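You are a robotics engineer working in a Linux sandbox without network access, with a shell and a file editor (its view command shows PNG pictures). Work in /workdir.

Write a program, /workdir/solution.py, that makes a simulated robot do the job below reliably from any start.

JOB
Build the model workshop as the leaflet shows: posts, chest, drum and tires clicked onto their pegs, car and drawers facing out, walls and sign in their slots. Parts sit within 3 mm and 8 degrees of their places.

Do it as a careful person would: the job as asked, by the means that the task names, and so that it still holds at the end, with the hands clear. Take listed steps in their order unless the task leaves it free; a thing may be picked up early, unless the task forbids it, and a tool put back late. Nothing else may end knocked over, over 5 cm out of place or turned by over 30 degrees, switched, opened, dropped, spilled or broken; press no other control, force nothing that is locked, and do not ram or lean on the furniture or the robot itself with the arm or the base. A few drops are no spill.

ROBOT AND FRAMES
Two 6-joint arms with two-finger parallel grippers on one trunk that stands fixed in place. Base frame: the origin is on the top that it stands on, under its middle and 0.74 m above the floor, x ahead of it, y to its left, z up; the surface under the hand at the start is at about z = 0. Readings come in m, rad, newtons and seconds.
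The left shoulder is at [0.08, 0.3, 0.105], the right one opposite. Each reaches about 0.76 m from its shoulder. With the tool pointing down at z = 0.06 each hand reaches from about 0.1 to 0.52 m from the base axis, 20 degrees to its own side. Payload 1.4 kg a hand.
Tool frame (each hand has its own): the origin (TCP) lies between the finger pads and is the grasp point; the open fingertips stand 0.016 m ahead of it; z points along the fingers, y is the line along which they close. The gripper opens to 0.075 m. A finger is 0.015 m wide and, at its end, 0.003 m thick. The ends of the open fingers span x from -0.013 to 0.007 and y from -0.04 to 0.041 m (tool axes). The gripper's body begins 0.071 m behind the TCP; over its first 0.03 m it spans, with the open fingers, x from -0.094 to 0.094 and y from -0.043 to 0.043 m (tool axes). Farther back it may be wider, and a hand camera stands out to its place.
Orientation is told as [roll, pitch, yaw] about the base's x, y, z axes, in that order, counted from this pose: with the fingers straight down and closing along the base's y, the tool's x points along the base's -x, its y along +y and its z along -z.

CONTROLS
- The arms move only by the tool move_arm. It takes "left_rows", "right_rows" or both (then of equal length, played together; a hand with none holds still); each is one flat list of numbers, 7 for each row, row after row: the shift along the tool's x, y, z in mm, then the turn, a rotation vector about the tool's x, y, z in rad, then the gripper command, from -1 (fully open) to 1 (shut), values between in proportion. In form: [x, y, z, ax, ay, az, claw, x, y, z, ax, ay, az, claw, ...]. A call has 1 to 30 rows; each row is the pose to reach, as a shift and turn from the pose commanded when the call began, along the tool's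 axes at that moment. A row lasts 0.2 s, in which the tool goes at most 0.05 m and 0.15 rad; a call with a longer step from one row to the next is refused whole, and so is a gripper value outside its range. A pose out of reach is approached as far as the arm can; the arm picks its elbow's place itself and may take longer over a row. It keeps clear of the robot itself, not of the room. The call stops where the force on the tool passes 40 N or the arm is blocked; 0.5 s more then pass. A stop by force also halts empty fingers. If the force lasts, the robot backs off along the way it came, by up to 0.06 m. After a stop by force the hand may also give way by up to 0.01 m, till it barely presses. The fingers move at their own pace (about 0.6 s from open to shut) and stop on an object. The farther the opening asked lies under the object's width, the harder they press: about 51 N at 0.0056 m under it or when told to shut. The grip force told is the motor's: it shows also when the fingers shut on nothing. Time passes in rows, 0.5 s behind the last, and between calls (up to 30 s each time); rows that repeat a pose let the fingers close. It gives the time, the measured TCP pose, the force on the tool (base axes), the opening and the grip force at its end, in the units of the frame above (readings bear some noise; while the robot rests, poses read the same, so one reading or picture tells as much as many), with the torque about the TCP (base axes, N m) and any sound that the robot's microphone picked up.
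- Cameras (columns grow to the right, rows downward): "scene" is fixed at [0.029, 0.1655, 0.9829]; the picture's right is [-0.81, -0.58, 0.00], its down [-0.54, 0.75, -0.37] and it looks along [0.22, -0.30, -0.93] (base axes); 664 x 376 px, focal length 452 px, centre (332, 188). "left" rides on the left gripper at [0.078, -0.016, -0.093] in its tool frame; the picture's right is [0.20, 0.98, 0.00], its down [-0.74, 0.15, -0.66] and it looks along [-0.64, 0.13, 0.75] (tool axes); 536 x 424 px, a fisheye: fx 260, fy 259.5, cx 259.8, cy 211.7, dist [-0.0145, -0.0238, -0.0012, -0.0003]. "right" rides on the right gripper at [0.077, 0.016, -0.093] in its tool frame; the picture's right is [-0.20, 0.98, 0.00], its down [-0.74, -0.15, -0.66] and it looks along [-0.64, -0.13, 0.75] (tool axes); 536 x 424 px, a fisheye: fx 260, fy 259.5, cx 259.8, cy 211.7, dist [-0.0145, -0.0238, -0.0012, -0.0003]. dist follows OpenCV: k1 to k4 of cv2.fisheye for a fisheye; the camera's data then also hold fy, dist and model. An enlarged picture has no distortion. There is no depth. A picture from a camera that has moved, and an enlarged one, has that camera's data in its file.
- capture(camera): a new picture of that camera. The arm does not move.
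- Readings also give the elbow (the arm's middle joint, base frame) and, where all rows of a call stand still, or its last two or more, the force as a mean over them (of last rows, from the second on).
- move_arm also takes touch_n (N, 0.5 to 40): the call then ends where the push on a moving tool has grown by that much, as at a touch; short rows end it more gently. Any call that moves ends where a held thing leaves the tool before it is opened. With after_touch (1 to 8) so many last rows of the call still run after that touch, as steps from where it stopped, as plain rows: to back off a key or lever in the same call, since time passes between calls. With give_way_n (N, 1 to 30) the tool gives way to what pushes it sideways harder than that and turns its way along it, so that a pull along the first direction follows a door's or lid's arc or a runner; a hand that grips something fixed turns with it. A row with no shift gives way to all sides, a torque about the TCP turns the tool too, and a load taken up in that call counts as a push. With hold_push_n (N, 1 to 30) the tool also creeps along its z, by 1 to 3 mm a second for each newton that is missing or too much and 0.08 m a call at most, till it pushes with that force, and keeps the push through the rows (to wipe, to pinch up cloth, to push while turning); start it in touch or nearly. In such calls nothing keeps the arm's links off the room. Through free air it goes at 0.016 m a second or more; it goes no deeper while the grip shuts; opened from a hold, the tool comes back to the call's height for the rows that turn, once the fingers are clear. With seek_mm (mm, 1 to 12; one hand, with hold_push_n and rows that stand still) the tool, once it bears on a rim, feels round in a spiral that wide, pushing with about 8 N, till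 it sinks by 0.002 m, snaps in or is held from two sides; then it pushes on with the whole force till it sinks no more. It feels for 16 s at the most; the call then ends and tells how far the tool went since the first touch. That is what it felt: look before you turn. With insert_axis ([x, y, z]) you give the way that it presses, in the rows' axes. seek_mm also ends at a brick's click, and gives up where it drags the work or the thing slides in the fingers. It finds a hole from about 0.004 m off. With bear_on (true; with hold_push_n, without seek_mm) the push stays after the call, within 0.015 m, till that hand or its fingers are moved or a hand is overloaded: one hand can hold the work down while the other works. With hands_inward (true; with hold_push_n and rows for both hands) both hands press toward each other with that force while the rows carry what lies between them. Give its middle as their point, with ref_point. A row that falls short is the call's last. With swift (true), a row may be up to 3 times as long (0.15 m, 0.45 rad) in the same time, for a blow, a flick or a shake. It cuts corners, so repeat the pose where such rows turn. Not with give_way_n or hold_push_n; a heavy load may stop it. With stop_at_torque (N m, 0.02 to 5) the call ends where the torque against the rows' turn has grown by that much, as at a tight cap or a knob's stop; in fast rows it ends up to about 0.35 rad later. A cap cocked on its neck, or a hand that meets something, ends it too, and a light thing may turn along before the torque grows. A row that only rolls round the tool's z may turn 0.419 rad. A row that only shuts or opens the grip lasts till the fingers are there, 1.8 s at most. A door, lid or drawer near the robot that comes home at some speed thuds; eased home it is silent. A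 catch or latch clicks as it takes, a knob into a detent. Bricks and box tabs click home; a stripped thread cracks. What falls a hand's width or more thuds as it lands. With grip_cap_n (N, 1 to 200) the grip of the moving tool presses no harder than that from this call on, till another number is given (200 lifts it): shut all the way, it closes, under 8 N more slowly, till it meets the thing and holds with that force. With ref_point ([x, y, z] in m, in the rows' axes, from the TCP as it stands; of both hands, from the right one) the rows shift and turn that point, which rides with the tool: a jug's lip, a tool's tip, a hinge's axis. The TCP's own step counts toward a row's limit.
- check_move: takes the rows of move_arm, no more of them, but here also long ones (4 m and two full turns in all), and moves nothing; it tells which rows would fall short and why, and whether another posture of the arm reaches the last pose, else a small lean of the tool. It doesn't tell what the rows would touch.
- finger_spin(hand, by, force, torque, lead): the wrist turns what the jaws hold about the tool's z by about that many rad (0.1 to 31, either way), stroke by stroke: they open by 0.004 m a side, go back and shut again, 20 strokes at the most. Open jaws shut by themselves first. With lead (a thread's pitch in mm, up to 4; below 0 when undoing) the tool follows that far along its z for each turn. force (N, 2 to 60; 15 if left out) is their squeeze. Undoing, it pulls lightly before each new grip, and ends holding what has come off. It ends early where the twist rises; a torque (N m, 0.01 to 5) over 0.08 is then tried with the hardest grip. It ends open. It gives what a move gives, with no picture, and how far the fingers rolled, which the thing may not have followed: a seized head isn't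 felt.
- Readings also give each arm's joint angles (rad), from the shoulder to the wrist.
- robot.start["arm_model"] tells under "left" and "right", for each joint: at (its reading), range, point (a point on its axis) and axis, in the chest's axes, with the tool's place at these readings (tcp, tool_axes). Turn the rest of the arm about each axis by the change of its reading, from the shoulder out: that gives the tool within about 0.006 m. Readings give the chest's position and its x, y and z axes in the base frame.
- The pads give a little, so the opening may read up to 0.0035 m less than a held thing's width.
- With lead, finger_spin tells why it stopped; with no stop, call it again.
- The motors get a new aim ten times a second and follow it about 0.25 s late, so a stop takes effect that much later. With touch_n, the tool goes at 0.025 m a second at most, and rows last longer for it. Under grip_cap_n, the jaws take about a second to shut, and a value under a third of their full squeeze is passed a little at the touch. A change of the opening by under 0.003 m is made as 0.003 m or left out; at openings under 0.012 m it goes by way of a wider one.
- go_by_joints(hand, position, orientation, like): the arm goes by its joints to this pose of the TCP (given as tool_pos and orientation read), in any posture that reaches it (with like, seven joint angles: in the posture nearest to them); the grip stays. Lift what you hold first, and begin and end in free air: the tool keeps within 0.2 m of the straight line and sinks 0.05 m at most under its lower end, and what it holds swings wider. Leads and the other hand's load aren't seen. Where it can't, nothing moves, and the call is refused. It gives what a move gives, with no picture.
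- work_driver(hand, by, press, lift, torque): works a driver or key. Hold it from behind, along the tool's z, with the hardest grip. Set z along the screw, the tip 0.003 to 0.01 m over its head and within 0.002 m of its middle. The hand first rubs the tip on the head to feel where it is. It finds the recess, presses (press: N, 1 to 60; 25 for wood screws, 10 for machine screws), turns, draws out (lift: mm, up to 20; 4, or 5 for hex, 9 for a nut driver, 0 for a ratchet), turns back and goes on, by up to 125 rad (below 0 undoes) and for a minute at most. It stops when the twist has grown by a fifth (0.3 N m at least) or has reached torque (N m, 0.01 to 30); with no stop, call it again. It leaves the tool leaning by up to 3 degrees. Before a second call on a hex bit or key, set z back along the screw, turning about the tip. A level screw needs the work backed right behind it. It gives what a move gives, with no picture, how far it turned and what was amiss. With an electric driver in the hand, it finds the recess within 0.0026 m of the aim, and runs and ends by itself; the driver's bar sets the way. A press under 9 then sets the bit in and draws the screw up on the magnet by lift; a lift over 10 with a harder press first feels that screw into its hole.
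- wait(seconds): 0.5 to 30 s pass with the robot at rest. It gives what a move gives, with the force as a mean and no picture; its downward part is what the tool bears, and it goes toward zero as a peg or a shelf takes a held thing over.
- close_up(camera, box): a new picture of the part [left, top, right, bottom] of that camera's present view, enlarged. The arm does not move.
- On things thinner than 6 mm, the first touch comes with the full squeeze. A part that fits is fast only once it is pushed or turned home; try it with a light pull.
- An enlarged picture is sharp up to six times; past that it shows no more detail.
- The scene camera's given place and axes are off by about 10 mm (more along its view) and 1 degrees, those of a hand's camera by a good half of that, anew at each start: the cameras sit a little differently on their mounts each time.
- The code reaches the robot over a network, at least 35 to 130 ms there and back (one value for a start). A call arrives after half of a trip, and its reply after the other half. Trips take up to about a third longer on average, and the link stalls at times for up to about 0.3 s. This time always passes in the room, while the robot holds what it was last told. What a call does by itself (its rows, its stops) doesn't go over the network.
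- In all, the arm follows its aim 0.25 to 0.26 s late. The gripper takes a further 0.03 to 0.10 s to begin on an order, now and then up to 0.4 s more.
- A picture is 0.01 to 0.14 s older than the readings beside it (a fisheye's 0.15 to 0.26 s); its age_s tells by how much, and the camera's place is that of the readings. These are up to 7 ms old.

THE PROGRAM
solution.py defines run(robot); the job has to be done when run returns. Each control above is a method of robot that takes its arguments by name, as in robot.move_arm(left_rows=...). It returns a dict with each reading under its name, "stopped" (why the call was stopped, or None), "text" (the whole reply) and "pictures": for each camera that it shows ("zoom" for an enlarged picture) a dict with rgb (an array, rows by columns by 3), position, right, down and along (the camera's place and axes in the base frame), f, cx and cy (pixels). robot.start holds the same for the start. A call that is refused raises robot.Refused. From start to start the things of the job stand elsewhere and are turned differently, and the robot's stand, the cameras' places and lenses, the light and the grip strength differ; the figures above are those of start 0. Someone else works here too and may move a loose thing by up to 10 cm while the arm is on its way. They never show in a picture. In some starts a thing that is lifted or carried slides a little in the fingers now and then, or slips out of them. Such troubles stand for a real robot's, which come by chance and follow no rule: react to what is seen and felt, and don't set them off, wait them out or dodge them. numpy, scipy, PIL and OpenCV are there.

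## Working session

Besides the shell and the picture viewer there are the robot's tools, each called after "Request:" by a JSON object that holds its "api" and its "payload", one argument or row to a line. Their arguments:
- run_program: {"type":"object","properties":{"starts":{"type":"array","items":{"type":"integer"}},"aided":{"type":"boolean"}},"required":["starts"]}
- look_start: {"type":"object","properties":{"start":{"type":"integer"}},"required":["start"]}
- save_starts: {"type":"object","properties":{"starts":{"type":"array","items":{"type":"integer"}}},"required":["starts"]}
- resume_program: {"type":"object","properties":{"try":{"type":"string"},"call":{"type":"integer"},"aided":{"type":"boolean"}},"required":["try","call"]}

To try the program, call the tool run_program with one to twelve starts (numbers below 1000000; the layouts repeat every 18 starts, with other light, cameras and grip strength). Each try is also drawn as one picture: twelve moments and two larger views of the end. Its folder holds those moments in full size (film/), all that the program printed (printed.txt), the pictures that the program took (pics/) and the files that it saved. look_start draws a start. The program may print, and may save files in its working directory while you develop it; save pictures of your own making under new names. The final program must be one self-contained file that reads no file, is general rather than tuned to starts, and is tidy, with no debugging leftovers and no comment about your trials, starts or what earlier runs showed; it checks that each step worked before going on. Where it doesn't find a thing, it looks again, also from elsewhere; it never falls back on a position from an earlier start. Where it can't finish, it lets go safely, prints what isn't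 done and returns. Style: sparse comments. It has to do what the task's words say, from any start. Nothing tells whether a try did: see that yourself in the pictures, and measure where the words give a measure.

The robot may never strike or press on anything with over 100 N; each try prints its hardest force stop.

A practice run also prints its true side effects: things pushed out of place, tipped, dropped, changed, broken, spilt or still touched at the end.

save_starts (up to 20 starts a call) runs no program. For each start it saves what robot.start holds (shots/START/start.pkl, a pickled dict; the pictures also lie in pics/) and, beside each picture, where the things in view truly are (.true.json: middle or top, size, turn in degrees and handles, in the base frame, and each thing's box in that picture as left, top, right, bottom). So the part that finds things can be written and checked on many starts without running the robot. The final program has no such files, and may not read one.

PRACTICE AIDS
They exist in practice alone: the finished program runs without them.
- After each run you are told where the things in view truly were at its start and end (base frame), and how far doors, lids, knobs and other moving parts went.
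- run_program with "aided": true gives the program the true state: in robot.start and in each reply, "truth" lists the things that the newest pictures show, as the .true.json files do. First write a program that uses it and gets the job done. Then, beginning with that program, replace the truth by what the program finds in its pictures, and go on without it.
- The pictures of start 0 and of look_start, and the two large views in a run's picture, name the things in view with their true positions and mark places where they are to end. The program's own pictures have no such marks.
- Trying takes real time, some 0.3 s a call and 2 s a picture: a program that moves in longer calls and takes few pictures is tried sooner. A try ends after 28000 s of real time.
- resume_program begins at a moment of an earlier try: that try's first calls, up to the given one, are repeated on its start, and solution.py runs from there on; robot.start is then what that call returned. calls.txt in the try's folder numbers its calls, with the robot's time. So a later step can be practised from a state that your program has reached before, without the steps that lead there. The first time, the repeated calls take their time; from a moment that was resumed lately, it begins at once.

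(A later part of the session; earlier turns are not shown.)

```bash
cd /workdir && cat src/d_parts.py src/h_plan.py
```

```text
# ---------------------------------------------------------------- the kit (mm; z up, the open side toward -y)

BOTH = (-1, 1)
UPRIGHT, ON_SIDE, UPSIDE_DOWN = np.eye(3), about(1, np.pi / 2), about(0, np.pi)
ON_FACE, ON_BACK = about(0, np.pi / 2), about(0, -np.pi / 2)
LEANS = np.arange(0, 360, 6) * DEG
STRIPE = 13.97


class Kind:
    """What is known of a part beforehand.

    bulk: boxes that cover it. rests: the ways in which it can lie. order: its symmetry about z (0 if round).
    pinches: where it can be held, as point, closing axis, width, depth past the point, and cost.
    sink: how far it goes down into its seat. foot: x and z of the outermost places that must fit.
    slack: how far beside, above and askew of its seat it may seem when it is let go."""

    def __init__(self, name, shape, bulk, pinches=(), rests=(UPRIGHT,), order=1, colour=None, sink=8, foot=(0, 0),
                 slack=(1.8, 3.3, 4)):
        self.name, self.shape, self.rests, self.order, self.colour = name, shape, rests, order, colour
        self.sink, self.rise, self.slack = sink * MM, max(sink + 9, 22) * MM, np.multiply(slack, [MM, MM, DEG])
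        self.feet = np.array([(s * foot[0], 0, foot[1]) for s in BOTH]) * MM
        self.blocks = [Block(*extents) for extents in bulk]
        self.skin = np.vstack([b.skin(0.014) for b in self.blocks])
        self.sagged = np.vstack([self.skin] + [self.skin[self.skin[:, 2] < -5 * MM] - 0.016 * EZ])
        self.turns = pose(about(2, np.arange(order or 24) * 2 * np.pi / (order or 24)))
        grasps, self.widths, self.costs = [], [], []
        for (point, axis, width, depth, cost), sign in itertools.product(pinches, BOTH):
            across = turn(np.cross(EY, axis) * np.pi / 2) @ pose(about(2, (sign < 0) * np.pi) @ about(1, LEANS))
            G = shift(*np.multiply(point, MM)) @ across @ shift(-MM, 0, (depth - 16) * MM)
            balls = np.vstack([hand_balls(hand, (width + 1.6) * MM) for hand in HANDS])
            gap = np.min([s.gap(apply_all(G, balls[:, :3])) for s in shape.solids], 0) - 1.4 * balls[:, 3]
            grasps.append(G)
            self.widths.append(width * MM)
            self.costs.append(np.where(gap.min(1) > 0, cost, np.inf))
        self.grasps, self.widths, self.costs = np.array(grasps), np.array(self.widths), np.array(self.costs)

    def resting(self, R, xy, level=TABLE):
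        """The pose in which it lies on a level, turned by R, with its middle over xy."""
        low = (self.shape.points @ np.swapaxes(R, -1, -2))[..., 2].min(-1)
        p = np.asarray(xy)[..., :2] - (R @ self.shape.centre)[..., :2]
        return pose(R, np.concatenate([p, np.broadcast_to(level - low, p.shape[:-1])[..., None]], -1))

    def levelled(self, T):
        """The nearest turn in which it can rest."""
        ups = (np.array(self.rests)[:, 2] @ self.turns[:, :3, :3]).reshape(-1, 3)
        return swing(T[:3, :3] @ ups[(ups @ T[2, :3]).argmax()], EZ) @ T[:3, :3]


def hole(r, z, facing, at=(0, 0)):
    return patch(ring(r, z, at, 16), facing, "dark")


def on_faces(x, z, cue, sides=range(4), y=2.5, faces=BOTH, weight=1.0):
    """Sides of a rectangle (bottom, right, top, left) that is drawn on a plate's faces."""
    corners = rect(x, z, 0)[:, [0, 2, 1]]
    return [patch(corners + s * y * EY, s * EY, cue, weight)[k] for s in faces for k in sides]


def slab_kind():
    marks = patch(rect(100.1, (68.36, 73.63), 0), EZ, "dark")
    for s in BOTH:
        marks += patch(rect((s * 107.37, s * 112.6), 56.1, 0), EZ, "dark")
    for x, y in (((-98.2, -96.4), (-67, 57)), ((21.4, 23.2), (-67, 57)), ((-97, 22), (55.9, 57.7)),
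                 ((-97, 22), (-68.1, -66.3))):
        marks += [m for m in patch(rect(x, y, 0), EZ, "paint", 0.7) if norm(m[1] - m[0]) > 0.01]
    for x in -104.8 + STRIPE * np.arange(15):
        marks += patch([(x, -78, 0), (x + 7.2, -78, 0), (x + 13.9, -71.4, 0), (x + 6.7, -71.4, 0)], EZ, "paint", 0.7)
    return Kind("slab", Shape([box(120, 80, (-16.5, 0), "any")], marks, 0.8), [(120, 80, (-17, 0))])


def post_kind():
    solids = [lathe([(9.45, 0), (9.45, 8)], "yellow"), lathe([(6.95, 8), (6.95, 22.9), (5.8, 24)], "yellow"),
              lathe([(2.96, 24), (2.96, 42.8), (1.9, 44)], "any")]
    pinches = [((0, 0, 17.5), EY, 14, 6, 0), ((0, 0, 20), EY, 14, 5.5, 0.2), ((0, 0, 22), EZ, 44, 4, 4)]
    bulk = [(9.5, 9.5, (0, 8.3)), (7, 7, (8.3, 24)), (3, 3, (24, 44))]
    return Kind("post", Shape(solids, hole(3.1, 0, -EZ)), bulk, pinches, (UPRIGHT, about(1, 99 * DEG)), 0, "yellow")


def drum_kind():
    solids = [lathe([(7.8, 0), (7.8, 21.6)], "orange"), lathe([(8.2, 21.6), (8.2, 22.8)], "orange")]
    solids += [lathe([(7.7, z - 0.6), (8.2, z), (7.7, z + 0.6)], "any") for z in (8, 15.3)]
    pinches = [((0, 0, 15), EY, 16, 6, 0), ((0, 0, 11.4), EZ, 22.8, 5, 1)]
    return Kind("drum", Shape(solids, hole(3.05, 0, -EZ)), [(8, 8, (0, 23))], pinches,
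                (UPRIGHT, ON_SIDE, UPSIDE_DOWN), 0, "orange")


def tires_kind():
    solids = [lathe([(8.6, 0), (9.55, 0.95), (9.55, 21.2), (8.6, 22.2)], "sooty")]
    marks = hole(5, 22.2, EZ) + patch(ring(4.1, 22.2, n=16), EZ, "light") + hole(3.05, 0, -EZ)
    pinches = [((0, 0, 14), EY, 19, 6, 0), ((0, 0, 11.1), EZ, 22.2, 5, 1)]
    return Kind("tires", Shape(solids, marks), [(9.5, 9.5, (0, 22))], pinches,
                (UPRIGHT, ON_SIDE, UPSIDE_DOWN), 0, "rubber")


def chest_kind():
    marks = hole(2.05, 0, -EZ, (-10, 0)) + hole(2.05, 0, -EZ, (10, 0)) + lacking(patch(rect(16, 7, 28), EZ, "red", 0.5))
    marks += on_faces(16, (5.4, 6.8), "any", (0, 2), 8, weight=0.4)
    faces = [box(17, 6.9, (6.8, 26.9)), box(15.9, 8, (6.8, 26.9)), box(15.9, 6.9, (5.7, 28))]
    solids = [Solid(np.vstack([f.points for f in faces]) / MM, "red"), box(16.9, 7.9, (0, 5.4), "red"),
              box(16, 7, (28, 28.4), "any"), box(14, (-8.6, 0), (6.4, 25.6))]
    pinches = [((0, 0, 19), EY, 16, 7, 0), ((0, 0, 18), EX, 34, 5.5, 0.2), ((0, 0, 14), EZ, 28.4, 5.5, 0.4)]
    rests = (UPRIGHT, ON_FACE, ON_BACK, UPSIDE_DOWN, ON_SIDE, ON_SIDE.T)
    return Kind("chest", Shape(solids, marks, 0), [(17, 8, (0, 28))], pinches, rests, 1, "red", foot=(10, 0))


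def deck_kind():
    solids, marks = [box(24.7, 58, (0, 8.7), "any"), box(11, 56, (8.6, 8.8), "blue")], []
    for s in BOTH:
        solids += [box((s * 24.5, s * 51), 8, (0, 8.5), "blue"), box((s * 22.6, s * 24.9), 58, (8.7, 11), "yellow"),
                   box(22.4, (s * 56, s * 58), (8.7, 14.5), "yellow")]
        marks += hole(3.5, 8.5, EZ, (s * 43, 0)) + hole(3.5, 0, -EZ, (s * 43, 0))
    pinches = [((0, s * y, 7), EX, 49.6, 5, cost) for s in BOTH for y, cost in ((18, 0), (32, 0.8))]
    bulk = [(25, 58, (0, 11)), (51, 8, (0, 9))] + [(23, (s * 55, s * 58), (0, 15)) for s in BOTH]
    return Kind("deck", Shape(solids, marks), bulk, pinches, order=2, colour="blue", sink=20, foot=(43, 0),
                slack=(1.5, 1.5, 1.5))


def car_kind():
    def mirrored(points):
        return [(s * x, y, z) for x, y, z in points for s in BOTH]

    body = [(16.8, -52.5, 8.5), (16.8, -52.5, 13.5), (4, -52.5, 15), (19.2, -37.5, 5), (19.2, -37.5, 17),
            (18.2, -45.5, 5.5), (17.9, -46.5, 16.5), (4, -47.5, 18.3), (4, -19.5, 19.7), (18.9, -19.5, 18),
            (19.2, 36.5, 5), (19.2, 36.5, 17.7), (4, 36.5, 19.7), (17.2, 52.5, 7.8), (17.2, 52.5, 15.2),
            (4, 52.5, 16.7), (18.2, 46.5, 5.5), (4, 47.5, 19)]
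    cabin = [(16.7, -18.5, 18.2), (16.7, 35.5, 18.2), (14.2, -5, 28), (14.2, 19.5, 28)]
    solids = [Solid(mirrored(body), "green"), Solid(mirrored(cabin)), box(19, 35, (0, 4))]
    marks = []
    for s in BOTH:
        stripe = [(s, -19.5, 20.4), (s, -48.4, 18.5), (s * 4.5, -48.4, 18.5), (s * 4.5, -19.5, 20.4)]
        window = [(s * 17.2, -16.6, 18.9), (s * 17, 33.3, 18.9), (s * 14.9, 18.2, 27.4), (s * 14.9, -3.3, 27.7)]
        marks += patch(stripe, EZ, "light") + lacking(patch(window, unit(s * EX + 0.3 * EZ), "green"))
    for low, high in (((15.6, -16, 20), (14, -4.7, 28.1)), ((15.2, 33.8, 19.2), (12.6, 20.4, 28.1))):
        a, b, c, d = mirrored([low, high])
        marks += lacking(patch([a, b, d, c], unit(np.sign(low[1]) * EY + 1.3 * EZ), "green"))
    pinches = [((0, y, 14), EX, 38.5, 5.5, abs(y) / 40) for y in (0, -16, 16)]
    return Kind("car", Shape(solids, marks, 0), [(20, 52.5, (0, 20)), (17, (-18, 35), (20, 29))], pinches,
                colour="green", slack=(1.3, 3.5, 4))


def plate_pinches(points, depth, lever):
    return [((s * x, 0, z), EY, 5, depth, (x / lever) ** 2) for x, z in points for s in BOTH if x or s > 0]


def brickwork(half, heights, *openings):
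    """Points on a wall's bricks; the openings are spans of |x| and z."""
    grid = itertools.product(np.linspace(4 - half, half - 4, half // 5), np.linspace(*heights, 13)[1::2])
    points = [(x, 0, z) for x, z in grid if not any(a < abs(x) < b and c < z < d for a, b, c, d in openings)]
    return np.array(points) * MM


def long_wall_kind():
    marks = on_faces(34, (0, 62), "any", (1, 2, 3))
    for s in BOTH:
        marks += on_faces((s * 51.4, s * 97), (33.2, 63.6), "light")
        marks += on_faces((s * 34, s * 112.5), (20.35, 23.2), "light", (0, 2))
    shape = Shape([box(112.5, 2.5, (0, 80), "any"), box(99.5, 2.3, (-9.5, 0))], marks)
    pinches = plate_pinches(((0, 54), (25, 54), (50, 54), (75, 56), (98, 62)), 12, 55)
    return Kind("long wall", shape, [(112.5, 2.5, (-9.5, 80))], pinches, order=2, sink=9.5, foot=(99.5, -9.5),
                slack=(3, 4.5, 1.5))


def side_wall_kind():
    solids = [box(68, 2.5, (0, 67.8), "any"), box(55, 2.3, (-9.5, 0))]
    for end, notch, lead in ((-68, -56.75, -59.75), (68, -51.3, -48.3)):
        outline = ((end, 67.8), (end, 80), (lead, 80), (notch, 77), (notch, 67.8))
        solids.append(Solid([(x, s * 2.6, z) for x, z in outline for s in BOTH], "light"))
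    marks = on_faces(27.4, (27.65, 54.4), "light") + on_faces(68, (17.2, 19.7), "light", (0, 2))
    pinches = plate_pinches(((0, 54), (18, 54), (36, 54), (55, 58), (55, 20)), 12, 45)
    return Kind("side wall", Shape(solids, marks, 0), [(68, 2.5, (-9.5, 80))], pinches, sink=9.5, foot=(55, -9.5),
                slack=(3, 4.5, 2))


def sign_kind():
    solids = [box(117, 2.3, (0, 27.6), "any")] + [box((s * 117, s * 122), 5.8, (0, 27.75), "any") for s in BOTH]
    bulk = [(117, 2.5, (0, 28))] + [((s * 117, s * 122), 6, (0, 28)) for s in BOTH]
    pinches = plate_pinches(((0, 20), (25, 20), (50, 20), (80, 20)), 7, 50)
    pinches += [((x, 0, 13.8), EZ, 27.6, 4, 4 + (x / 30) ** 2) for x in (0, -30, 30, -60, 60)]
    return Kind("sign", Shape(solids), bulk, pinches, (UPRIGHT, ON_FACE), 2, "blue", sink=12, foot=(110, 0),
                slack=(2, 4.6, 4))


# The sign's lettering, in cells of 1.5 by 2 mm from x = -87.5 and z = 21.5.
LETTERING = np.float32([[c == "#" for c in row] for row in """
...#####...#.....#...#####..#######...####....##.....#........#####......##....#######.....##......#####....######.
..#######..#....##..#######.#######.########..###...###......#######....####...########...####....#######..#######.
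.##........#....##..##........###...##....##..###..####.....##.........#####...###..###...#####..###.......###.....
.##........#....##...#####.....##...##....###.####.####.....##...###...##.###..########..###.##..##...####.#######.
.##........#....##......###....#....##....##..######.##.....##...###...######..#######...######..###..####.######..
..##...##..##...##..#....##....#....##....##..#..###.##.....###...##..#######..##...##...#######..##...###.###.....
...#####....#####...######.....#.....######...#...#..#.......#######..##....##.##....##.##....##..#######...#######
""".split()])

SLAB, POST, DRUM, TIRES, CHEST = slab_kind(), post_kind(), drum_kind(), tires_kind(), chest_kind()
DECK, CAR, LONG_WALL, SIDE_WALL, SIGN = deck_kind(), car_kind(), long_wall_kind(), side_wall_kind(), sign_kind()
PEGGED, WALLS, PLATES = (POST, DRUM, TIRES, CHEST), (LONG_WALL, SIDE_WALL), (LONG_WALL, SIDE_WALL, SIGN)
WITH_PLAY = (CAR, SIGN)
BRICKS = {LONG_WALL: brickwork(112, (23, 80), (-1, 34, 0, 62), (51, 97, 33, 64)),
          SIDE_WALL: brickwork(68, (20, 68), (-1, 27, 28, 54))}


def seat(x, y, z=0, yaw=0):
    return pose(about(2, yaw * DEG), np.array([x, y, z]) * MM)


# The leaflet's steps: each part with its place on the slab.
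STEPS = [(POST, seat(-81, 2)), (POST, seat(5, 2)), (DECK, seat(-38, 2, 24)), (CAR, seat(-38, 2, 32.7)),
         (CHEST, seat(62, 48)), (TIRES, seat(52, -44)), (DRUM, seat(82, 0)), (LONG_WALL, seat(0, 71)),
         (SIDE_WALL, seat(-110, 0, 0, 90)), (SIDE_WALL, seat(110, 0, 0, 90)), (SIGN, seat(0, -54, 68))]


# ---------------------------------------------------------------- planning grasps

CLEAR = 4.5 * MM
BACK_OFF = shift(0, 0, -0.05)
CARRY_COST = 2.0


class Move:
    """One carry, to the seat, a free spot or the other hand: the part's pose and the grasp at both ends."""

    def __init__(self, arm, start, index, goal, end, cost, release=None):
        self.arm, self.start, self.index, self.goal, self.end, self.cost = arm, start, index, goal, end, cost
        self.release = index if release is None else release


def rise_of(kind, T):
    """How far a part is lifted straight up from these poses."""
    return np.maximum(0.045 - T[..., 2, 3] - (T[..., 2, :3] @ kind.shape.points.T).min(-1), kind.rise)


def drawn_up(T, height):
    """The tool's poses, moved up along the faces of its pads."""
    across = T[..., :3, 1]
    return pose(p=unit(EZ - across * across[..., 2:]) * np.asarray(height)[..., None]) @ T


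def grasp_costs(arm, kind, poses, blocks, steep=0.5):
    """For each pose of a part and each of its grasps, how awkward it is to come down on it."""
    tools = poses[:, None, None] @ kind.grasps
    tilt = np.arccos(np.clip(-tools[..., 2, 2], -1, 1))
    roll = np.abs(np.arcsin(np.clip(tools[..., 2, 1], -1, 1)))
    cost = kind.costs + steep * (tilt / 0.8) ** 2 + (roll / 0.2) ** 2
    cost[(tilt > 1.1) | (roll > (1 if kind in PLATES else 0.3))] = np.inf
    rises = rise_of(kind, poses)
    for width in set(kind.widths):
        at = np.argwhere(np.isfinite(cost) & (kind.widths == width)[:, None])
        Q = arm.inverse(drawn_up(tools[tuple(at.T)], np.outer([0, 0.4, 1], rises[at[:, 0]])))
        room, gap = arm.room(Q).min(0), np.full(len(at), FAR)
        for level in Q:
            ok = np.flatnonzero((room > 0.03) & (gap > 2 * MM))
            for i in np.split(ok, range(500, len(ok), 500)) if len(ok) else ():
                gap[i] = np.minimum(gap[i], arm.gaps(level[i], width + 2 * CLEAR, blocks=blocks))
        extra = 2 * ramp(room, 0.16, 0.03) ** 2 + 3 * ramp(gap, 9 * MM, 2 * MM) ** 2
        cost[tuple(at.T)] += np.where((room > 0.03) & (gap > 2 * MM), extra, np.inf)
    return cost


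@functools.cache
def hands_apart(kind):
    """The gap between the hands, for each grasp of the left and each of the right."""
    G = kind.grasps[np.isfinite(kind.costs)]
    left, right = (hand_balls(hand, 0.025, 4) for hand in HANDS)
    P = apply_all(G, right[:, :3]).reshape(-1, 3)
    return np.array([((cdist(apply(g, left[:, :3]), P) - left[:, 3:]).min(0).reshape(len(G), -1) - right[:, 3]).min(1)
                     for g in G])


class Planner:
    """Finds the cheapest way to bring a part to its seat."""

    def __init__(self, cell, thing, seat, blocks):
        self.cell, self.arms, self.thing, self.kind, self.blocks = cell, cell.arms, thing, thing.kind, blocks
        self.seats = seat @ self.kind.turns
        steep = 6 if self.kind in PEGGED else 2
        self.puts = [grasp_costs(arm, self.kind, self.seats, blocks, steep) for arm in self.arms]

    def next_move(self, blocks_now=None):
        """With blocks_now, the part is only to be put where it can be reached later."""
        thing, kind = self.thing, self.kind
        if thing.parent in self.arms:
            self.starts, self.takes = thing.T[None], np.full((2, 1) + kind.costs.shape, np.inf)
            self.takes[self.arms.index(thing.parent), 0][thing.parent.index] = 0
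        else:
            self.starts = thing.T @ kind.turns
            underside = apply(thing.T, kind.shape.points)[:, 2].min()
            blocks = [b.sunk(6 * MM) if b.hi[2] < underside + 4 * MM else b for b in blocks_now or self.blocks]
            self.takes = [grasp_costs(arm, kind, self.starts, blocks) + thing.shunned for arm in self.arms]
        if np.min(self.takes) == np.inf:
            return None
        moves = [] if blocks_now or thing.suspect else [self.cheapest(self.seats, self.puts, "seat")]
        for way in (self.by_spot, self.by_hand)[:1 if blocks_now else 2]:
            if all(m is None or m.cost > CARRY_COST + 0.5 for m in moves):
                moves.append(way())
        return min(filter(None, moves), key=lambda m: m.cost, default=None)

    def cheapest(self, goals, puts, end, leans=None):
        totals = np.array([t.min(0) + p.min(0) for t, p in zip(self.takes, puts)])
        a, i, j = np.unravel_index(totals.argmin(), totals.shape)
        if totals[a, i, j] == np.inf:
            return None
        arm, grasp = self.arms[a], self.kind.grasps[i, j]
        Q = arm.inverse(self.starts @ grasp)
        s = (self.takes[a][:, i, j] + 0.05 * arm.effort(Q)).argmin()
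        g = (puts[a][:, i, j] + 0.05 * np.abs(arm.inverse(goals @ grasp) - Q[s]).max(1)).argmin()
        lean = 0 if leans is None else leans[a][g, i, j]
        return Move(arm, self.starts[s], (i, j), goals[g], end, totals[a, i, j], (i, (j + lean) % len(LEANS)))

    def by_spot(self):
        """By way of free spots, where the part may be let go a little aslant, to drop onto its base."""
        spots = self.cell.free_spots(self.thing, self.blocks)
        if not len(spots):
            return None
        holds = [grasp_costs(arm, self.kind, spots, self.blocks) for arm in self.arms]
        slants = np.array([0, -1, 1, -2, 2, -3, 3] if self.kind.shape.radius < 0.03 else [0])
        eased = [np.array([np.roll(h, -k, 2) + 0.25 * k * k for k in slants]) for h in holds]
        leans, eased = [slants[e.argmin(0)] for e in eased], [e.min(0) for e in eased]
        to_go = np.full((len(spots), 1, 1), np.inf)
        for _ in range(3):
            onward = [h + np.minimum(p.min(0), (e + to_go).min(0)) for h, p, e in zip(holds, self.puts, eased)]
            to_go = CARRY_COST + np.min(onward, (0, 2, 3))[:, None, None]
        if self.thing.parent in self.arms:
            to_go = np.minimum(to_go, 100)
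        return self.cheapest(spots, [e + to_go for e in eased], "spot", leans)

    def by_hand(self):
        """From hand to hand, once or twice."""
        kind, rng, n = self.kind, self.cell.rng, 1500
        if kind not in PLATES:
            return None
        usable = np.isfinite(kind.costs)
        index, G = np.argwhere(usable), kind.grasps[usable]
        R = about(1, rng.uniform(-0.9, 0.1, n)) @ about(0, rng.uniform(-0.6, 0.6, n)) @ about(2, rng.uniform(0, 6.3, n))
        air = pose(R, rng.uniform([0.25, -0.2, 0.08], [0.46, 0.15, 0.26], (n, 3)))
        air = air[least_gap(apply_all(air, kind.skin), np.zeros(len(kind.skin)), self.blocks, TABLE) > 0.02]
        rooms = [arm.room(arm.inverse(air[:, None] @ G)) for arm in self.arms]
        meets = np.float32(rooms[0].T > 0.12) @ np.float32(rooms[1] > 0.12)
        apart, hold = hands_apart(kind), 0.3 * kind.costs[usable]
        step = 1.5 * CARRY_COST + 4 * ramp(apart, 0.06, 0.025) ** 2 + 3 / (meets + 1) + hold + hold[:, None]
        step[(apart < 0.025) | (meets < 1)] = np.inf
        for _ in range(40):
            steps, puts = (step, step.T), [p.min(0)[usable] for p in self.puts]
            onward = [np.minimum(puts[a], (steps[a] + puts[1 - a]).min(1)) for a in (0, 1)]
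            totals = np.array([self.takes[a].min(0)[usable][:, None] + steps[a] + onward[1 - a] for a in (0, 1)])
            a, g, h = np.unravel_index(totals.argmin(), totals.shape)
            if totals[a, g, h] == np.inf:
                return None
            pair = (h, g) if a else (g, h)
            room = np.minimum(rooms[0][:, pair[0]], rooms[1][:, pair[1]])
            for k in np.argsort(-room)[:min(25, (room > 0.12).sum())]:
                if self.can_meet(air[k] @ G[list(pair)]):
                    start = self.starts[self.takes[a][(slice(None), *index[g])].argmin()]
                    return Move(self.arms[a], start, tuple(index[g]), air[k], "hand", totals[a, g, h], tuple(index[h]))
            step[pair] = np.inf
        return None

    def can_meet(self, tools):
        Q = [arm.inverse(np.array([T, T @ BACK_OFF])) for arm, T in zip(self.arms, tools)]
        return all(arm.room(q).min() > 0.05
                   and arm.gaps(q, 0.025, blocks=self.blocks + other.blocks(p[0], 0.025)).min() > 0.012
                   for arm, other, q, p in zip(self.arms, self.arms[::-1], Q, Q[::-1]))
```

```bash
cd /workdir && cat src/j_hands.py
```

```text
# ---------------------------------------------------------------- handling the parts

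def flush(local):
    """A plate's pose in the tool's frame, laid flat between the pads."""
    local = pose(swing(local[:3, 1], EY * local[1, 1])) @ local
    return shift(0, -local[1, 3], 0) @ local


def by_faces(arm):
    """Whether the arm holds a plate by its faces."""
    return arm.held.kind.widths[arm.index[0]] < 6 * MM


class Worker(Finder):
    def look_at(self, arm, thing, known_height=False):
        """Fits a part that stands free, from where the arm is."""
        view = self.zoom(arm, thing.middle, thing.kind.shape.radius + 6 * MM)
        if known_height:
            found = self.refit(thing.kind, thing.T, spread((3, 3, 0.3), (0.5, 0.5, 2)), view, thing)
        elif thing.kind in WALLS:
            found = self.fit_wall(thing.kind, thing.T, view, thing, 2)
        elif thing.kind is SIGN or thing.parent is self.slab:
            found = self.refit(thing.kind, thing.T, spread((3, 3, 2), 1.5 if thing.kind is SIGN else 3), view, thing)
        else:
            found = self.fit_resting(thing.kind, thing.T, view, thing)
            if thing.kind is CHEST and drawers(view, found.T, self.screens(view, thing)) < -70:
                found.T = found.T @ turn(EZ * np.pi)
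        SHOW(view, found, "look " + thing.kind.name, dd(delta(thing.T, found.T)))
        return found

    def above(self, T, opening, level):
        """The tool's pose, raised till the fingertips clear the level."""
        low = apply(T, hand_balls("right", opening)[:2 * len(FINGER), :3])[:, 2].min()
        return lifted(T, max(level + 2 * MM - low, 0))

    def roomy(self, arm, T, thing, snug):
        """The widest opening for which there is room at this pose."""
        q, blocks = arm.inverse(T)[None], self.scenery(thing)
        wide = [w for w in np.minimum([snug + 0.02, snug + 0.008], OPEN) if arm.gaps(q, w, blocks=blocks)[0] > 5 * MM]
        return max(wide, default=snug)

    def shut(self, arm, thing, index):
        kind, grasp = thing.kind, thing.kind.grasps[index]
        off = inv(arm.T) @ thing.T @ grasp
        arm.grip(0, 5, grip_cap_n=25 if kind is TIRES else 200)
        LOG("shut", round(arm.width / MM, 1), dd(delta(np.eye(4), off)))
        if not (-9.5 if kind is TIRES else -3) * MM < arm.width - kind.widths[index[0]] < 3 * MM:
            thing.shun(index, 1)
            arm.grip(min(max(arm.width, kind.widths[index[0]]) + 2 * CLEAR, OPEN))
            thing.astray = thing.parent not in self.arms
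            raise Trouble(f"the grip on the {kind.name} is amiss")
        arm.held, arm.index = thing, index
        thing.parent, thing.seat, thing.share, thing.suspect = arm, None, 1, False
        thing.local = pose(about(1, rotvec(off)[1]), off[:3, 3] * [1, 0, 1]) @ inv(grasp)

    def take(self, thing, move):
        arm, kind = move.arm, thing.kind
        grasp, snug = kind.grasps[move.index], kind.widths[move.index[0]] + 2 * CLEAR
        thing.put(move.start, thing.parent)
        rise = rise_of(kind, thing.T)
        hover = drawn_up(thing.T @ grasp, rise)
        self.park(self.other(arm))
        arm.opening = self.roomy(arm, hover, thing, snug)
        arm.travel(arm.inverse(hover))
        found = self.look_at(arm, thing)
        if found.share < 0.4:
            thing.shun(move.index, 0.5)
            self.lose(thing)
        thing.put(found.T, thing.parent)
        if np.greater(apart(kind, move.start, found.T), (7 * MM, 0.5)).any():
            raise Trouble(f"the {kind.name} has shifted")
        self.watch_slab(arm, thing.middle)
        T = self.above(thing.T @ grasp, snug, self.level(thing.middle, kind))
        arm.opening = snug
        arm.slide(drawn_up(T, 0.8 * rise), rest=2)
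        arm.settle(drawn_up(T, 0.8 * rise), tolerance=2 * MM, tries=2)
        stopped = arm.slide(drawn_up(T, 2 * MM), 0.008, touch_n=20)["stopped"]
        if not stopped:
            arm.settle(T)
        if stopped or arm.T[2, 3] - T[2, 3] > 4 * MM:
            thing.shun(move.index, 1)
            self.distrust(T[:3, 3])
            raise Trouble(f"the hand does not get down to the {kind.name}")
        self.shut(arm, thing, move.index)
        arm.slide(lifted(arm.T, rise), 0.008)

    def fit_held(self, arm, drops, turns, mm, deg):
        """Fits the held part, supposing that it has slid down or turned in the fingers by these amounts."""
        thing, kind = arm.held, arm.held.kind
        play, points = 0.3 if by_faces(arm) else 1, kind.shape.points
        points = apply(thing.T, points + unit(points - kind.shape.centre) * 4 * mm * MM)
        view, fits = arm.view(np.vstack([points, points - 0.7 * max(drops) * MM * EZ])), []
        for drop, angle in itertools.product(drops, turns):
            T = lifted(arm.T @ turn(EY * angle * DEG) @ thing.local, -drop * MM)
            T = shift(*(arm.T[:3, 1] * arm.T[2, 1] * drop * MM)) @ T
            cov = about_point(spread((mm, 0.5 * play, mm), (play, deg, play)), T, arm.T[:3, 3], arm.T[:3, :3])
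            found = self.refit(kind, T, cov, view, thing, 1.5 + mm)
            off = delta(thing.T, found.T)
            fits.append((found.evidence - 5 * np.log1p(off @ inv(cov) @ off / 5), found))
        found = max(fits, key=lambda f: f[0])[1]
        SHOW(view, found, "gauge " + kind.name, dd(delta(np.eye(4), inv(arm.T) @ found.T @ inv(thing.local))), len(fits))
        return found

    def gauge(self, arm):
        """Measures how the part sits in the fingers; the search widens if it fits worse than before."""
        thing, kind, found = arm.held, arm.held.kind, Fit(None)
        drops = (0, 7, 14, 21, 28) if kind in WALLS else (0, 7)
        if by_faces(arm):
            thing.local = flush(thing.local)
        if thing.share < 1:
            found = self.fit_held(arm, [0], [0], 1.5, 4)
        if found.share < max(thing.share - 0.08, 0.5):
            found = self.fit_held(arm, drops, (0, -5, 5) if kind in PLATES else [0], 2, 4)
        if found.share < 0.5:
            found = self.fit_held(arm, drops[::2], (0, -12, 12, -24, 24), 4, 12)
        if found.share < 0.4:
            return
        thing.put(found.T, arm)
        thing.share = found.share
        if by_faces(arm):
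            # Its face is seen edge-on, so its lean is known better from the pads.
            top = shift(0, 0, kind.shape.hi[2])
            thing.local = thing.local @ top @ turn(EX * thing.local[1, 2] / thing.local[1, 1]) @ inv(top)
        i = arm.index[0]
        likeness = (kind.grasps[i, :, :3, :3] * thing.local[:3, :3].T).sum((1, 2))
        arm.index = i, (likeness - kind.costs[i]).argmax()

    def witness(self, arm, target):
        """Measures the held part against the slab with the other hand's camera."""
        thing, other = arm.held, self.other(arm)
        view = other.view(np.vstack([apply(thing.T, thing.kind.shape.points), target + ring(0.07, 0)]))
        slab = self.fit_slab(view)
        if slab.share < 0.6 or slab.count < 90:
            return False
        view.T = self.slab.T @ inv(slab.T) @ view.T
        mm, deg = ((2.5, 0.6, 2.5), (0.7, 2, 0.7)) if thing.kind in PLATES else ((0.8, 0.4, 0.8), 1.5)
        cov = about_point(spread(mm, deg), thing.T, arm.T[:3, 3], arm.T[:3, :3])
        found = self.refit(thing.kind, thing.T, cov, view, thing, 3)
        SHOW(view, found, "witness " + thing.kind.name, dd(delta(np.eye(4), inv(thing.T) @ found.T)))
        if found.share > 0.45:
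            off = delta(np.eye(4), inv(thing.T) @ found.T) * ([1, 0, 1, 0, 1, 0] if thing.kind in PLATES else 1)
            thing.local = thing.local @ nudge(np.eye(4), off)
        return found.share > 0.45

    def post_witness(self, arm, target):
        """Brings the other camera to where it sees the held part from the side."""
        thing, other = arm.held, self.other(arm)
        own = unit((arm.T @ arm.mount)[:3, 3] - target)
        telling = thing.T[:3, 1] if thing.kind in PLATES else unit(np.cross(own, EZ))

        def cost(E, Q):
            d = unit(E[:, :3, 3] - target)
            fresh = 3 * (other.effort(Q) < 0.25) + 0.05 * other.effort(Q)
            return 3 * np.abs(d[:, 2] - 0.68) - 1.5 * np.abs(d @ telling) + 4 * norm(E[:, :3, 3] - target) + fresh
        other.opening = OPEN
        for along in (0, 0.5, -0.5, 0.9, -0.9):
            place = target + along * thing.kind.feet[0, 0] * thing.T[:3, 0]
            if other.reach_any(other.vantages(place, (0.15, 0.32), cost, 3, 0.028, thing)):
                return True
        return False

    def let_go(self, arm, rise, parent=None):
        thing, T = arm.held, arm.T
        thing.put(thing.T, parent)
        arm.held = None
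        arm.grip(self.roomy(arm, T, thing, thing.kind.widths[arm.index[0]] + 2 * CLEAR))
        LOG("opened", dd(delta(T, arm.T)), arm.force)
        arm.slide(lifted(T, rise), 0.008)

    def set_down(self, thing, move):
        arm, kind = move.arm, thing.kind
        slant = inv(kind.grasps[move.index]) @ kind.grasps[move.release]
        rise = rise_of(kind, move.goal)
        self.park(self.other(arm))
        arm.travel(arm.inverse(lifted(move.goal @ inv(thing.local) @ slant, rise)))
        self.gauge(arm)
        T, level = move.goal @ inv(thing.local) @ slant, self.level(move.goal[:3, 3], kind)
        T = lifted(T, level - apply(T @ thing.local, kind.shape.points)[:, 2].min())
        T = self.above(T, arm.width + 2 * CLEAR, level)
        self.watch_slab(arm, T[:3, 3])
        self.approach(arm, lifted(T, 0.016))
        arm.settle(lifted(T, 0.016), tolerance=(0.7 if kind in WALLS else 2) * MM)
        arm.slide(lifted(T, 0.012 if kind in WALLS else MM), 0.002, 2, touch_n=7)
        arm.press(*((5, 16) if kind in WALLS else (3, 5)))
        self.rub(arm, lambda: kind not in WALLS or arm.T[2, 3] - T[2, 3] < 3.5 * MM)
        LOG("down", dd(delta(T, arm.T)), arm.force)
        if arm.T[2, 3] - T[2, 3] > 6.5 * MM:
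            arm.slide(lifted(T, rise), 0.008)
            self.distrust(T[:3, 3])
            raise Trouble(f"the {kind.name} does not come down where it should")
        self.let_go(arm, rise)
        thing.put(move.goal)
        found = self.look_at(arm, thing)
        if found.share < 0.5 or thing.suspect:
            self.lose(thing, "may not stand as it was put")
        thing.put(found.T)

    def rub(self, arm, entered):
        """Rubs a wall to and fro over its slot, or a part round and round on its pegs, unless it has entered."""
        phase = np.linspace(0, np.pi, 29)[:, None]
        paths = [np.sin(4 * phase) * way for way in (4.5 * EY, 6 * EX)]
        if arm.held.kind not in WALLS:
            paths = [3.5 * np.sin(phase) * (np.sin(6 * phase) * EX + np.cos(6 * phase) * EY)]
        for path in paths:
            if not entered():
                arm.press(3, sways=path @ arm.held.T[:3, :3].T * MM)
                LOG("rubbed")

    def approach(self, arm, T):
        """Takes the held part straight to the pose, unless it has slid so far that the hand no longer fits there."""
        q = arm.inverse(T)
        if arm.room(q) < 0 or arm.gaps(q[None], arm.width)[0] < -MM:
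            raise Trouble(f"the {arm.held.kind.name} sits badly in the fingers")
        arm.slide(T, 0.006)

    def hand_over(self, thing, move):
        giver, taker, kind = move.arm, self.other(move.arm), thing.kind
        grasp = kind.grasps[move.release]
        self.park(taker)
        giver.travel(giver.inverse(move.goal @ inv(thing.local)))
        self.gauge(giver)
        taker.opening = kind.widths[move.release[0]] + 0.025
        taker.travel(taker.inverse(thing.T @ grasp @ BACK_OFF))
        for back, mm in ((0.025, 5), (0.005, 2)):
            view = taker.view(apply(thing.T, kind.shape.points))
            cov = about_point(spread(mm, mm / 4), thing.T, (thing.T @ grasp)[:3, 3])
            found = self.refit(kind, thing.T, cov, view, thing, mm)
            SHOW(view, found, "meet", dd(delta(thing.T @ grasp, found.T @ grasp)))
            if found.share > 0.45:
                thing.put(found.T, giver)
            taker.slide(thing.T @ grasp @ shift(0, 0, -back), 0.008)
        taker.settle(thing.T @ grasp)
        self.shut(taker, thing, move.release)
        LOG("both", giver.force, taker.force)
        giver.held = None
        giver.grip(giver.width + 0.02)
        giver.slide(giver.T @ BACK_OFF)

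    def aim(self, thing, seat, height, aside=0.0):
        return self.slab.T @ shift(0, -aside, height) @ seat @ inv(thing.local)

    def miss(self, thing, seat):
        """How far the part's feet are beside the seat and above it, and how much it is askew."""
        off = inv(self.slab.T @ seat) @ thing.T
        feet = apply(off, thing.kind.feet) - thing.kind.feet
        LOG("   miss", (feet / MM).round(2).ravel(), (rotvec(off) / DEG).round(2), getattr(thing.parent, "force", ""))
        height = feet[:, 2].mean() if thing.kind is SIGN else feet[:, 2].max()
        return norm(feet[:, :2]).max(), height, norm(rotvec(off)[:3 if thing.kind.order else 2])

    def measure(self, arm, seat, witnessed):
        target = apply(self.slab.T, seat[:3, 3])
        self.gauge(arm)
        if not self.check_slab(arm, None if arm.held.kind in PLATES else target):
            self.lose(self.slab)
        return witnessed and self.witness(arm, target)

    def line_up(self, arm, seat, wary):
        """Brings the held part just over its seat; if wary, the other camera watches too."""
        thing, kind, witnessed = arm.held, arm.held.kind, False
        for k in range(6):
            if wary and not witnessed and k in (1, 2):
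                witnessed = self.watching or self.post_witness(arm, apply(self.slab.T, seat[:3, 3]) + 0.02 * EZ)
            witnessed = self.measure(arm, seat, witnessed)
            self.watching = witnessed if k else self.watching
            if self.miss(thing, seat)[0] < (0.4 + 0.1 * k) * MM * (2 if kind in WITH_PLAY else 1) and k > 1:
                break
            T = self.aim(thing, seat, kind.sink + (1.5 if k else 4) * MM, 4 * MM * (kind is SIDE_WALL and not k))
            self.approach(arm, T)
            arm.settle(T, apply(thing.local, kind.feet), (0.45 if k else 1.2) * MM, 8)

    def lower(self, arm, seat, feel):
        """Bears down lightly, feeling for the opening if need be, and tells whether the part has entered it."""
        thing, kind = arm.held, arm.held.kind

        def entered(depth):
            return self.clicked or self.miss(thing, seat)[1] < kind.sink - depth * MM
        arm.press(3 if kind is CAR else 5, 12)
        LOG("light")
        self.rub(arm, lambda: kind in WITH_PLAY or entered(6 if kind in WALLS else 5))
        if feel and kind not in WITH_PLAY and not entered(5):
            arm.press(8, seek_mm=6)
            LOG("sought")
        return entered(4)

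    def ease(self, arm, seat):
        """Takes the strain out of a part that has entered its seat, and tells whether it is all the way down."""
        thing, kind = arm.held, arm.held.kind
        for k in range(3):
            if k or kind not in WITH_PLAY:
                T = self.aim(thing, seat, (1.5 if kind is CAR else 0.3) * MM)
                if kind is SIGN:
                    T = shift(*(self.slab.T @ seat - thing.T)[:2, 3], MM) @ arm.T
                arm.slide(T, 0.003)
                arm.settle(T, tries=2)
            self.measure(arm, seat, self.watching)
            LOG("eased")
            beside, height, askew = self.miss(thing, seat)
            if self.clicked or (np.array([beside, height, askew]) < kind.slack).all():
                return True
            if height > kind.sink - 3 * MM or beside > 4 * MM:
                break
        return False

    def sink(self, arm, seat, feel):
        """Lowers the part into its seat and tells whether it went home."""
        self.clicked = False
        if not (self.lower(arm, seat, feel) and (self.clicked or self.ease(arm, seat))):
            return False
        if arm.held.kind not in PEGGED:
            return True
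        for force in (14, 22, 30, 30):
            arm.press(force)
            LOG("pushed", force, self.clicked, arm.force)
            if self.clicked:
                break
        arm.press(2)
        return self.clicked

    def insert(self, thing, move):
        arm, kind = move.arm, thing.kind
        seat, self.watching = inv(self.slab.T) @ move.goal, False
        self.park(self.other(arm))
        arm.travel(arm.inverse(self.aim(thing, seat, rise_of(kind, move.goal), 8 * MM * (kind is SIDE_WALL))))
        for attempt in range(6):
            self.line_up(arm, seat, attempt in (2, 3, 4))
            if self.sink(arm, seat, attempt % 2 and (attempt > 1 or kind not in WALLS)):
                LOG("HOME", kind.name, attempt)
                self.park(self.other(arm))
                return self.let_go(arm, kind.rise + 5 * MM, self.slab)
            LOG("MISSED", kind.name, attempt)
            lowest = (apply(thing.T, kind.feet) - apply(self.slab.T @ seat, kind.feet))[:, 2].min()
            arm.slide(lifted(arm.T, kind.sink + 5 * MM - lowest), 0.006)
        thing.shun(arm.index, 2)
        thing.mishaps, thing.suspect = thing.mishaps + 4, True
        raise Trouble(f"the {kind.name} does not go into its place")

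    def inspect(self, thing, seat, arm):
        """Tells whether a part that was let go sits in its seat; in doubt, it is looked at from other sides."""
        kind, seen, offs, missing = thing.kind, [], [], self.slab
        thing.put(self.slab.T @ seat, self.slab)

        def cost(d):
            return 4 * np.abs(d[:, 2] - 0.85) + 0.5 * d @ self.slab.T[:3, 1] - (cdist(d, seen).min(1) if seen else 0)
        for k in range(4):
            if k or arm is None or kind is SIGN:
                arm = self.visit(thing.middle, (0.18, 0.28), cost, arm, thing)
            if arm is None:
                break
            seen.append(unit((arm.T @ arm.mount)[:3, 3] - thing.middle))
            if not self.check_slab(arm):
                continue
            found, missing = self.look_at(arm, thing, kind in WITH_PLAY), thing
            if found.share < 0.45 - 0.05 * k:
                continue
            offs.append(delta(seat, inv(self.slab.T) @ found.T))
            distance, angle = apart(kind, seat, nudge(seat, np.median(offs, 0) if kind in WITH_PLAY else offs[-1]))
            LOG("inspected", kind.name, round(distance / MM, 1), round(angle / DEG, 1), dd(offs[-1]))
            limit = 1.5 + 0.15 * k if kind in WITH_PLAY else 2.1 + 0.2 * k
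            if distance < limit * MM and angle < (2.5 if kind in WALLS else 4) * DEG:
                return True
            if found.share < 0.45:
                offs.pop()
        if not offs:
            self.lose(missing)
        thing.local = nudge(seat, np.median(offs, 0))
        return False

    def adjust(self, thing, seat):
        """Sets a part right that is a little off in its seat, and returns the arm that did it."""
        kind, blocks = thing.kind, self.scenery(thing)
        costs = np.array([grasp_costs(arm, kind, (self.slab.T @ seat)[None], blocks)[0] for arm in self.arms])
        a, i, j = np.unravel_index(costs.argmin(), costs.shape)
        if costs[a, i, j] == np.inf:
            raise Trouble(f"the {kind.name} is a little off, and out of reach")
        arm, grasp = self.arms[a], kind.grasps[i, j]
        off = apply(thing.local, kind.shape.centre) - apply(seat, kind.shape.centre)
        thing.local = seat if kind in WALLS else shift(*off[:2], 0) @ seat
        self.park(self.other(arm))
        arm.opening = 0.028 if kind in WALLS else self.roomy(arm, thing.T @ grasp, thing, kind.widths[i] + 2 * CLEAR)
        arm.travel(arm.inverse(lifted(thing.T @ grasp, kind.rise)))
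        self.check_slab(arm)
        arm.slide(thing.T @ grasp, 0.008)
        arm.settle(thing.T @ grasp)
        if kind in WALLS:
            arm.grip(0, 7, grip_cap_n=10)  # a light pinch stands it upright
            arm.grip(0.02)
            arm.slide(lifted(arm.T, kind.rise), 0.008)
        else:
            self.shut(arm, thing, (i, j))
            arm.slide(lifted(arm.T, 2 * MM))
            arm.settle(self.aim(thing, seat, MM), thing.local[:3, 3], 0.45 * MM, 8)
            self.let_go(arm, kind.rise + 5 * MM, self.slab)
        LOG("adjusted", kind.name, (off / MM).round(1))
        return arm

    def confirm(self, thing, seat, arm=None):
        """Counts a part as built in if it clicked or is seen in its seat."""
        for tries_left in (2, 1, 0):
            if thing.kind in PEGGED or self.inspect(thing, seat, arm):
                thing.put(self.slab.T @ seat, self.slab)
                thing.seat = seat
                return True
            if not tries_left or thing.kind is DECK or norm(thing.local[:3, 3] - seat[:3, 3]) > 4 * MM:
                break
            arm = self.adjust(thing, seat)
        thing.seat = None
        return False
```

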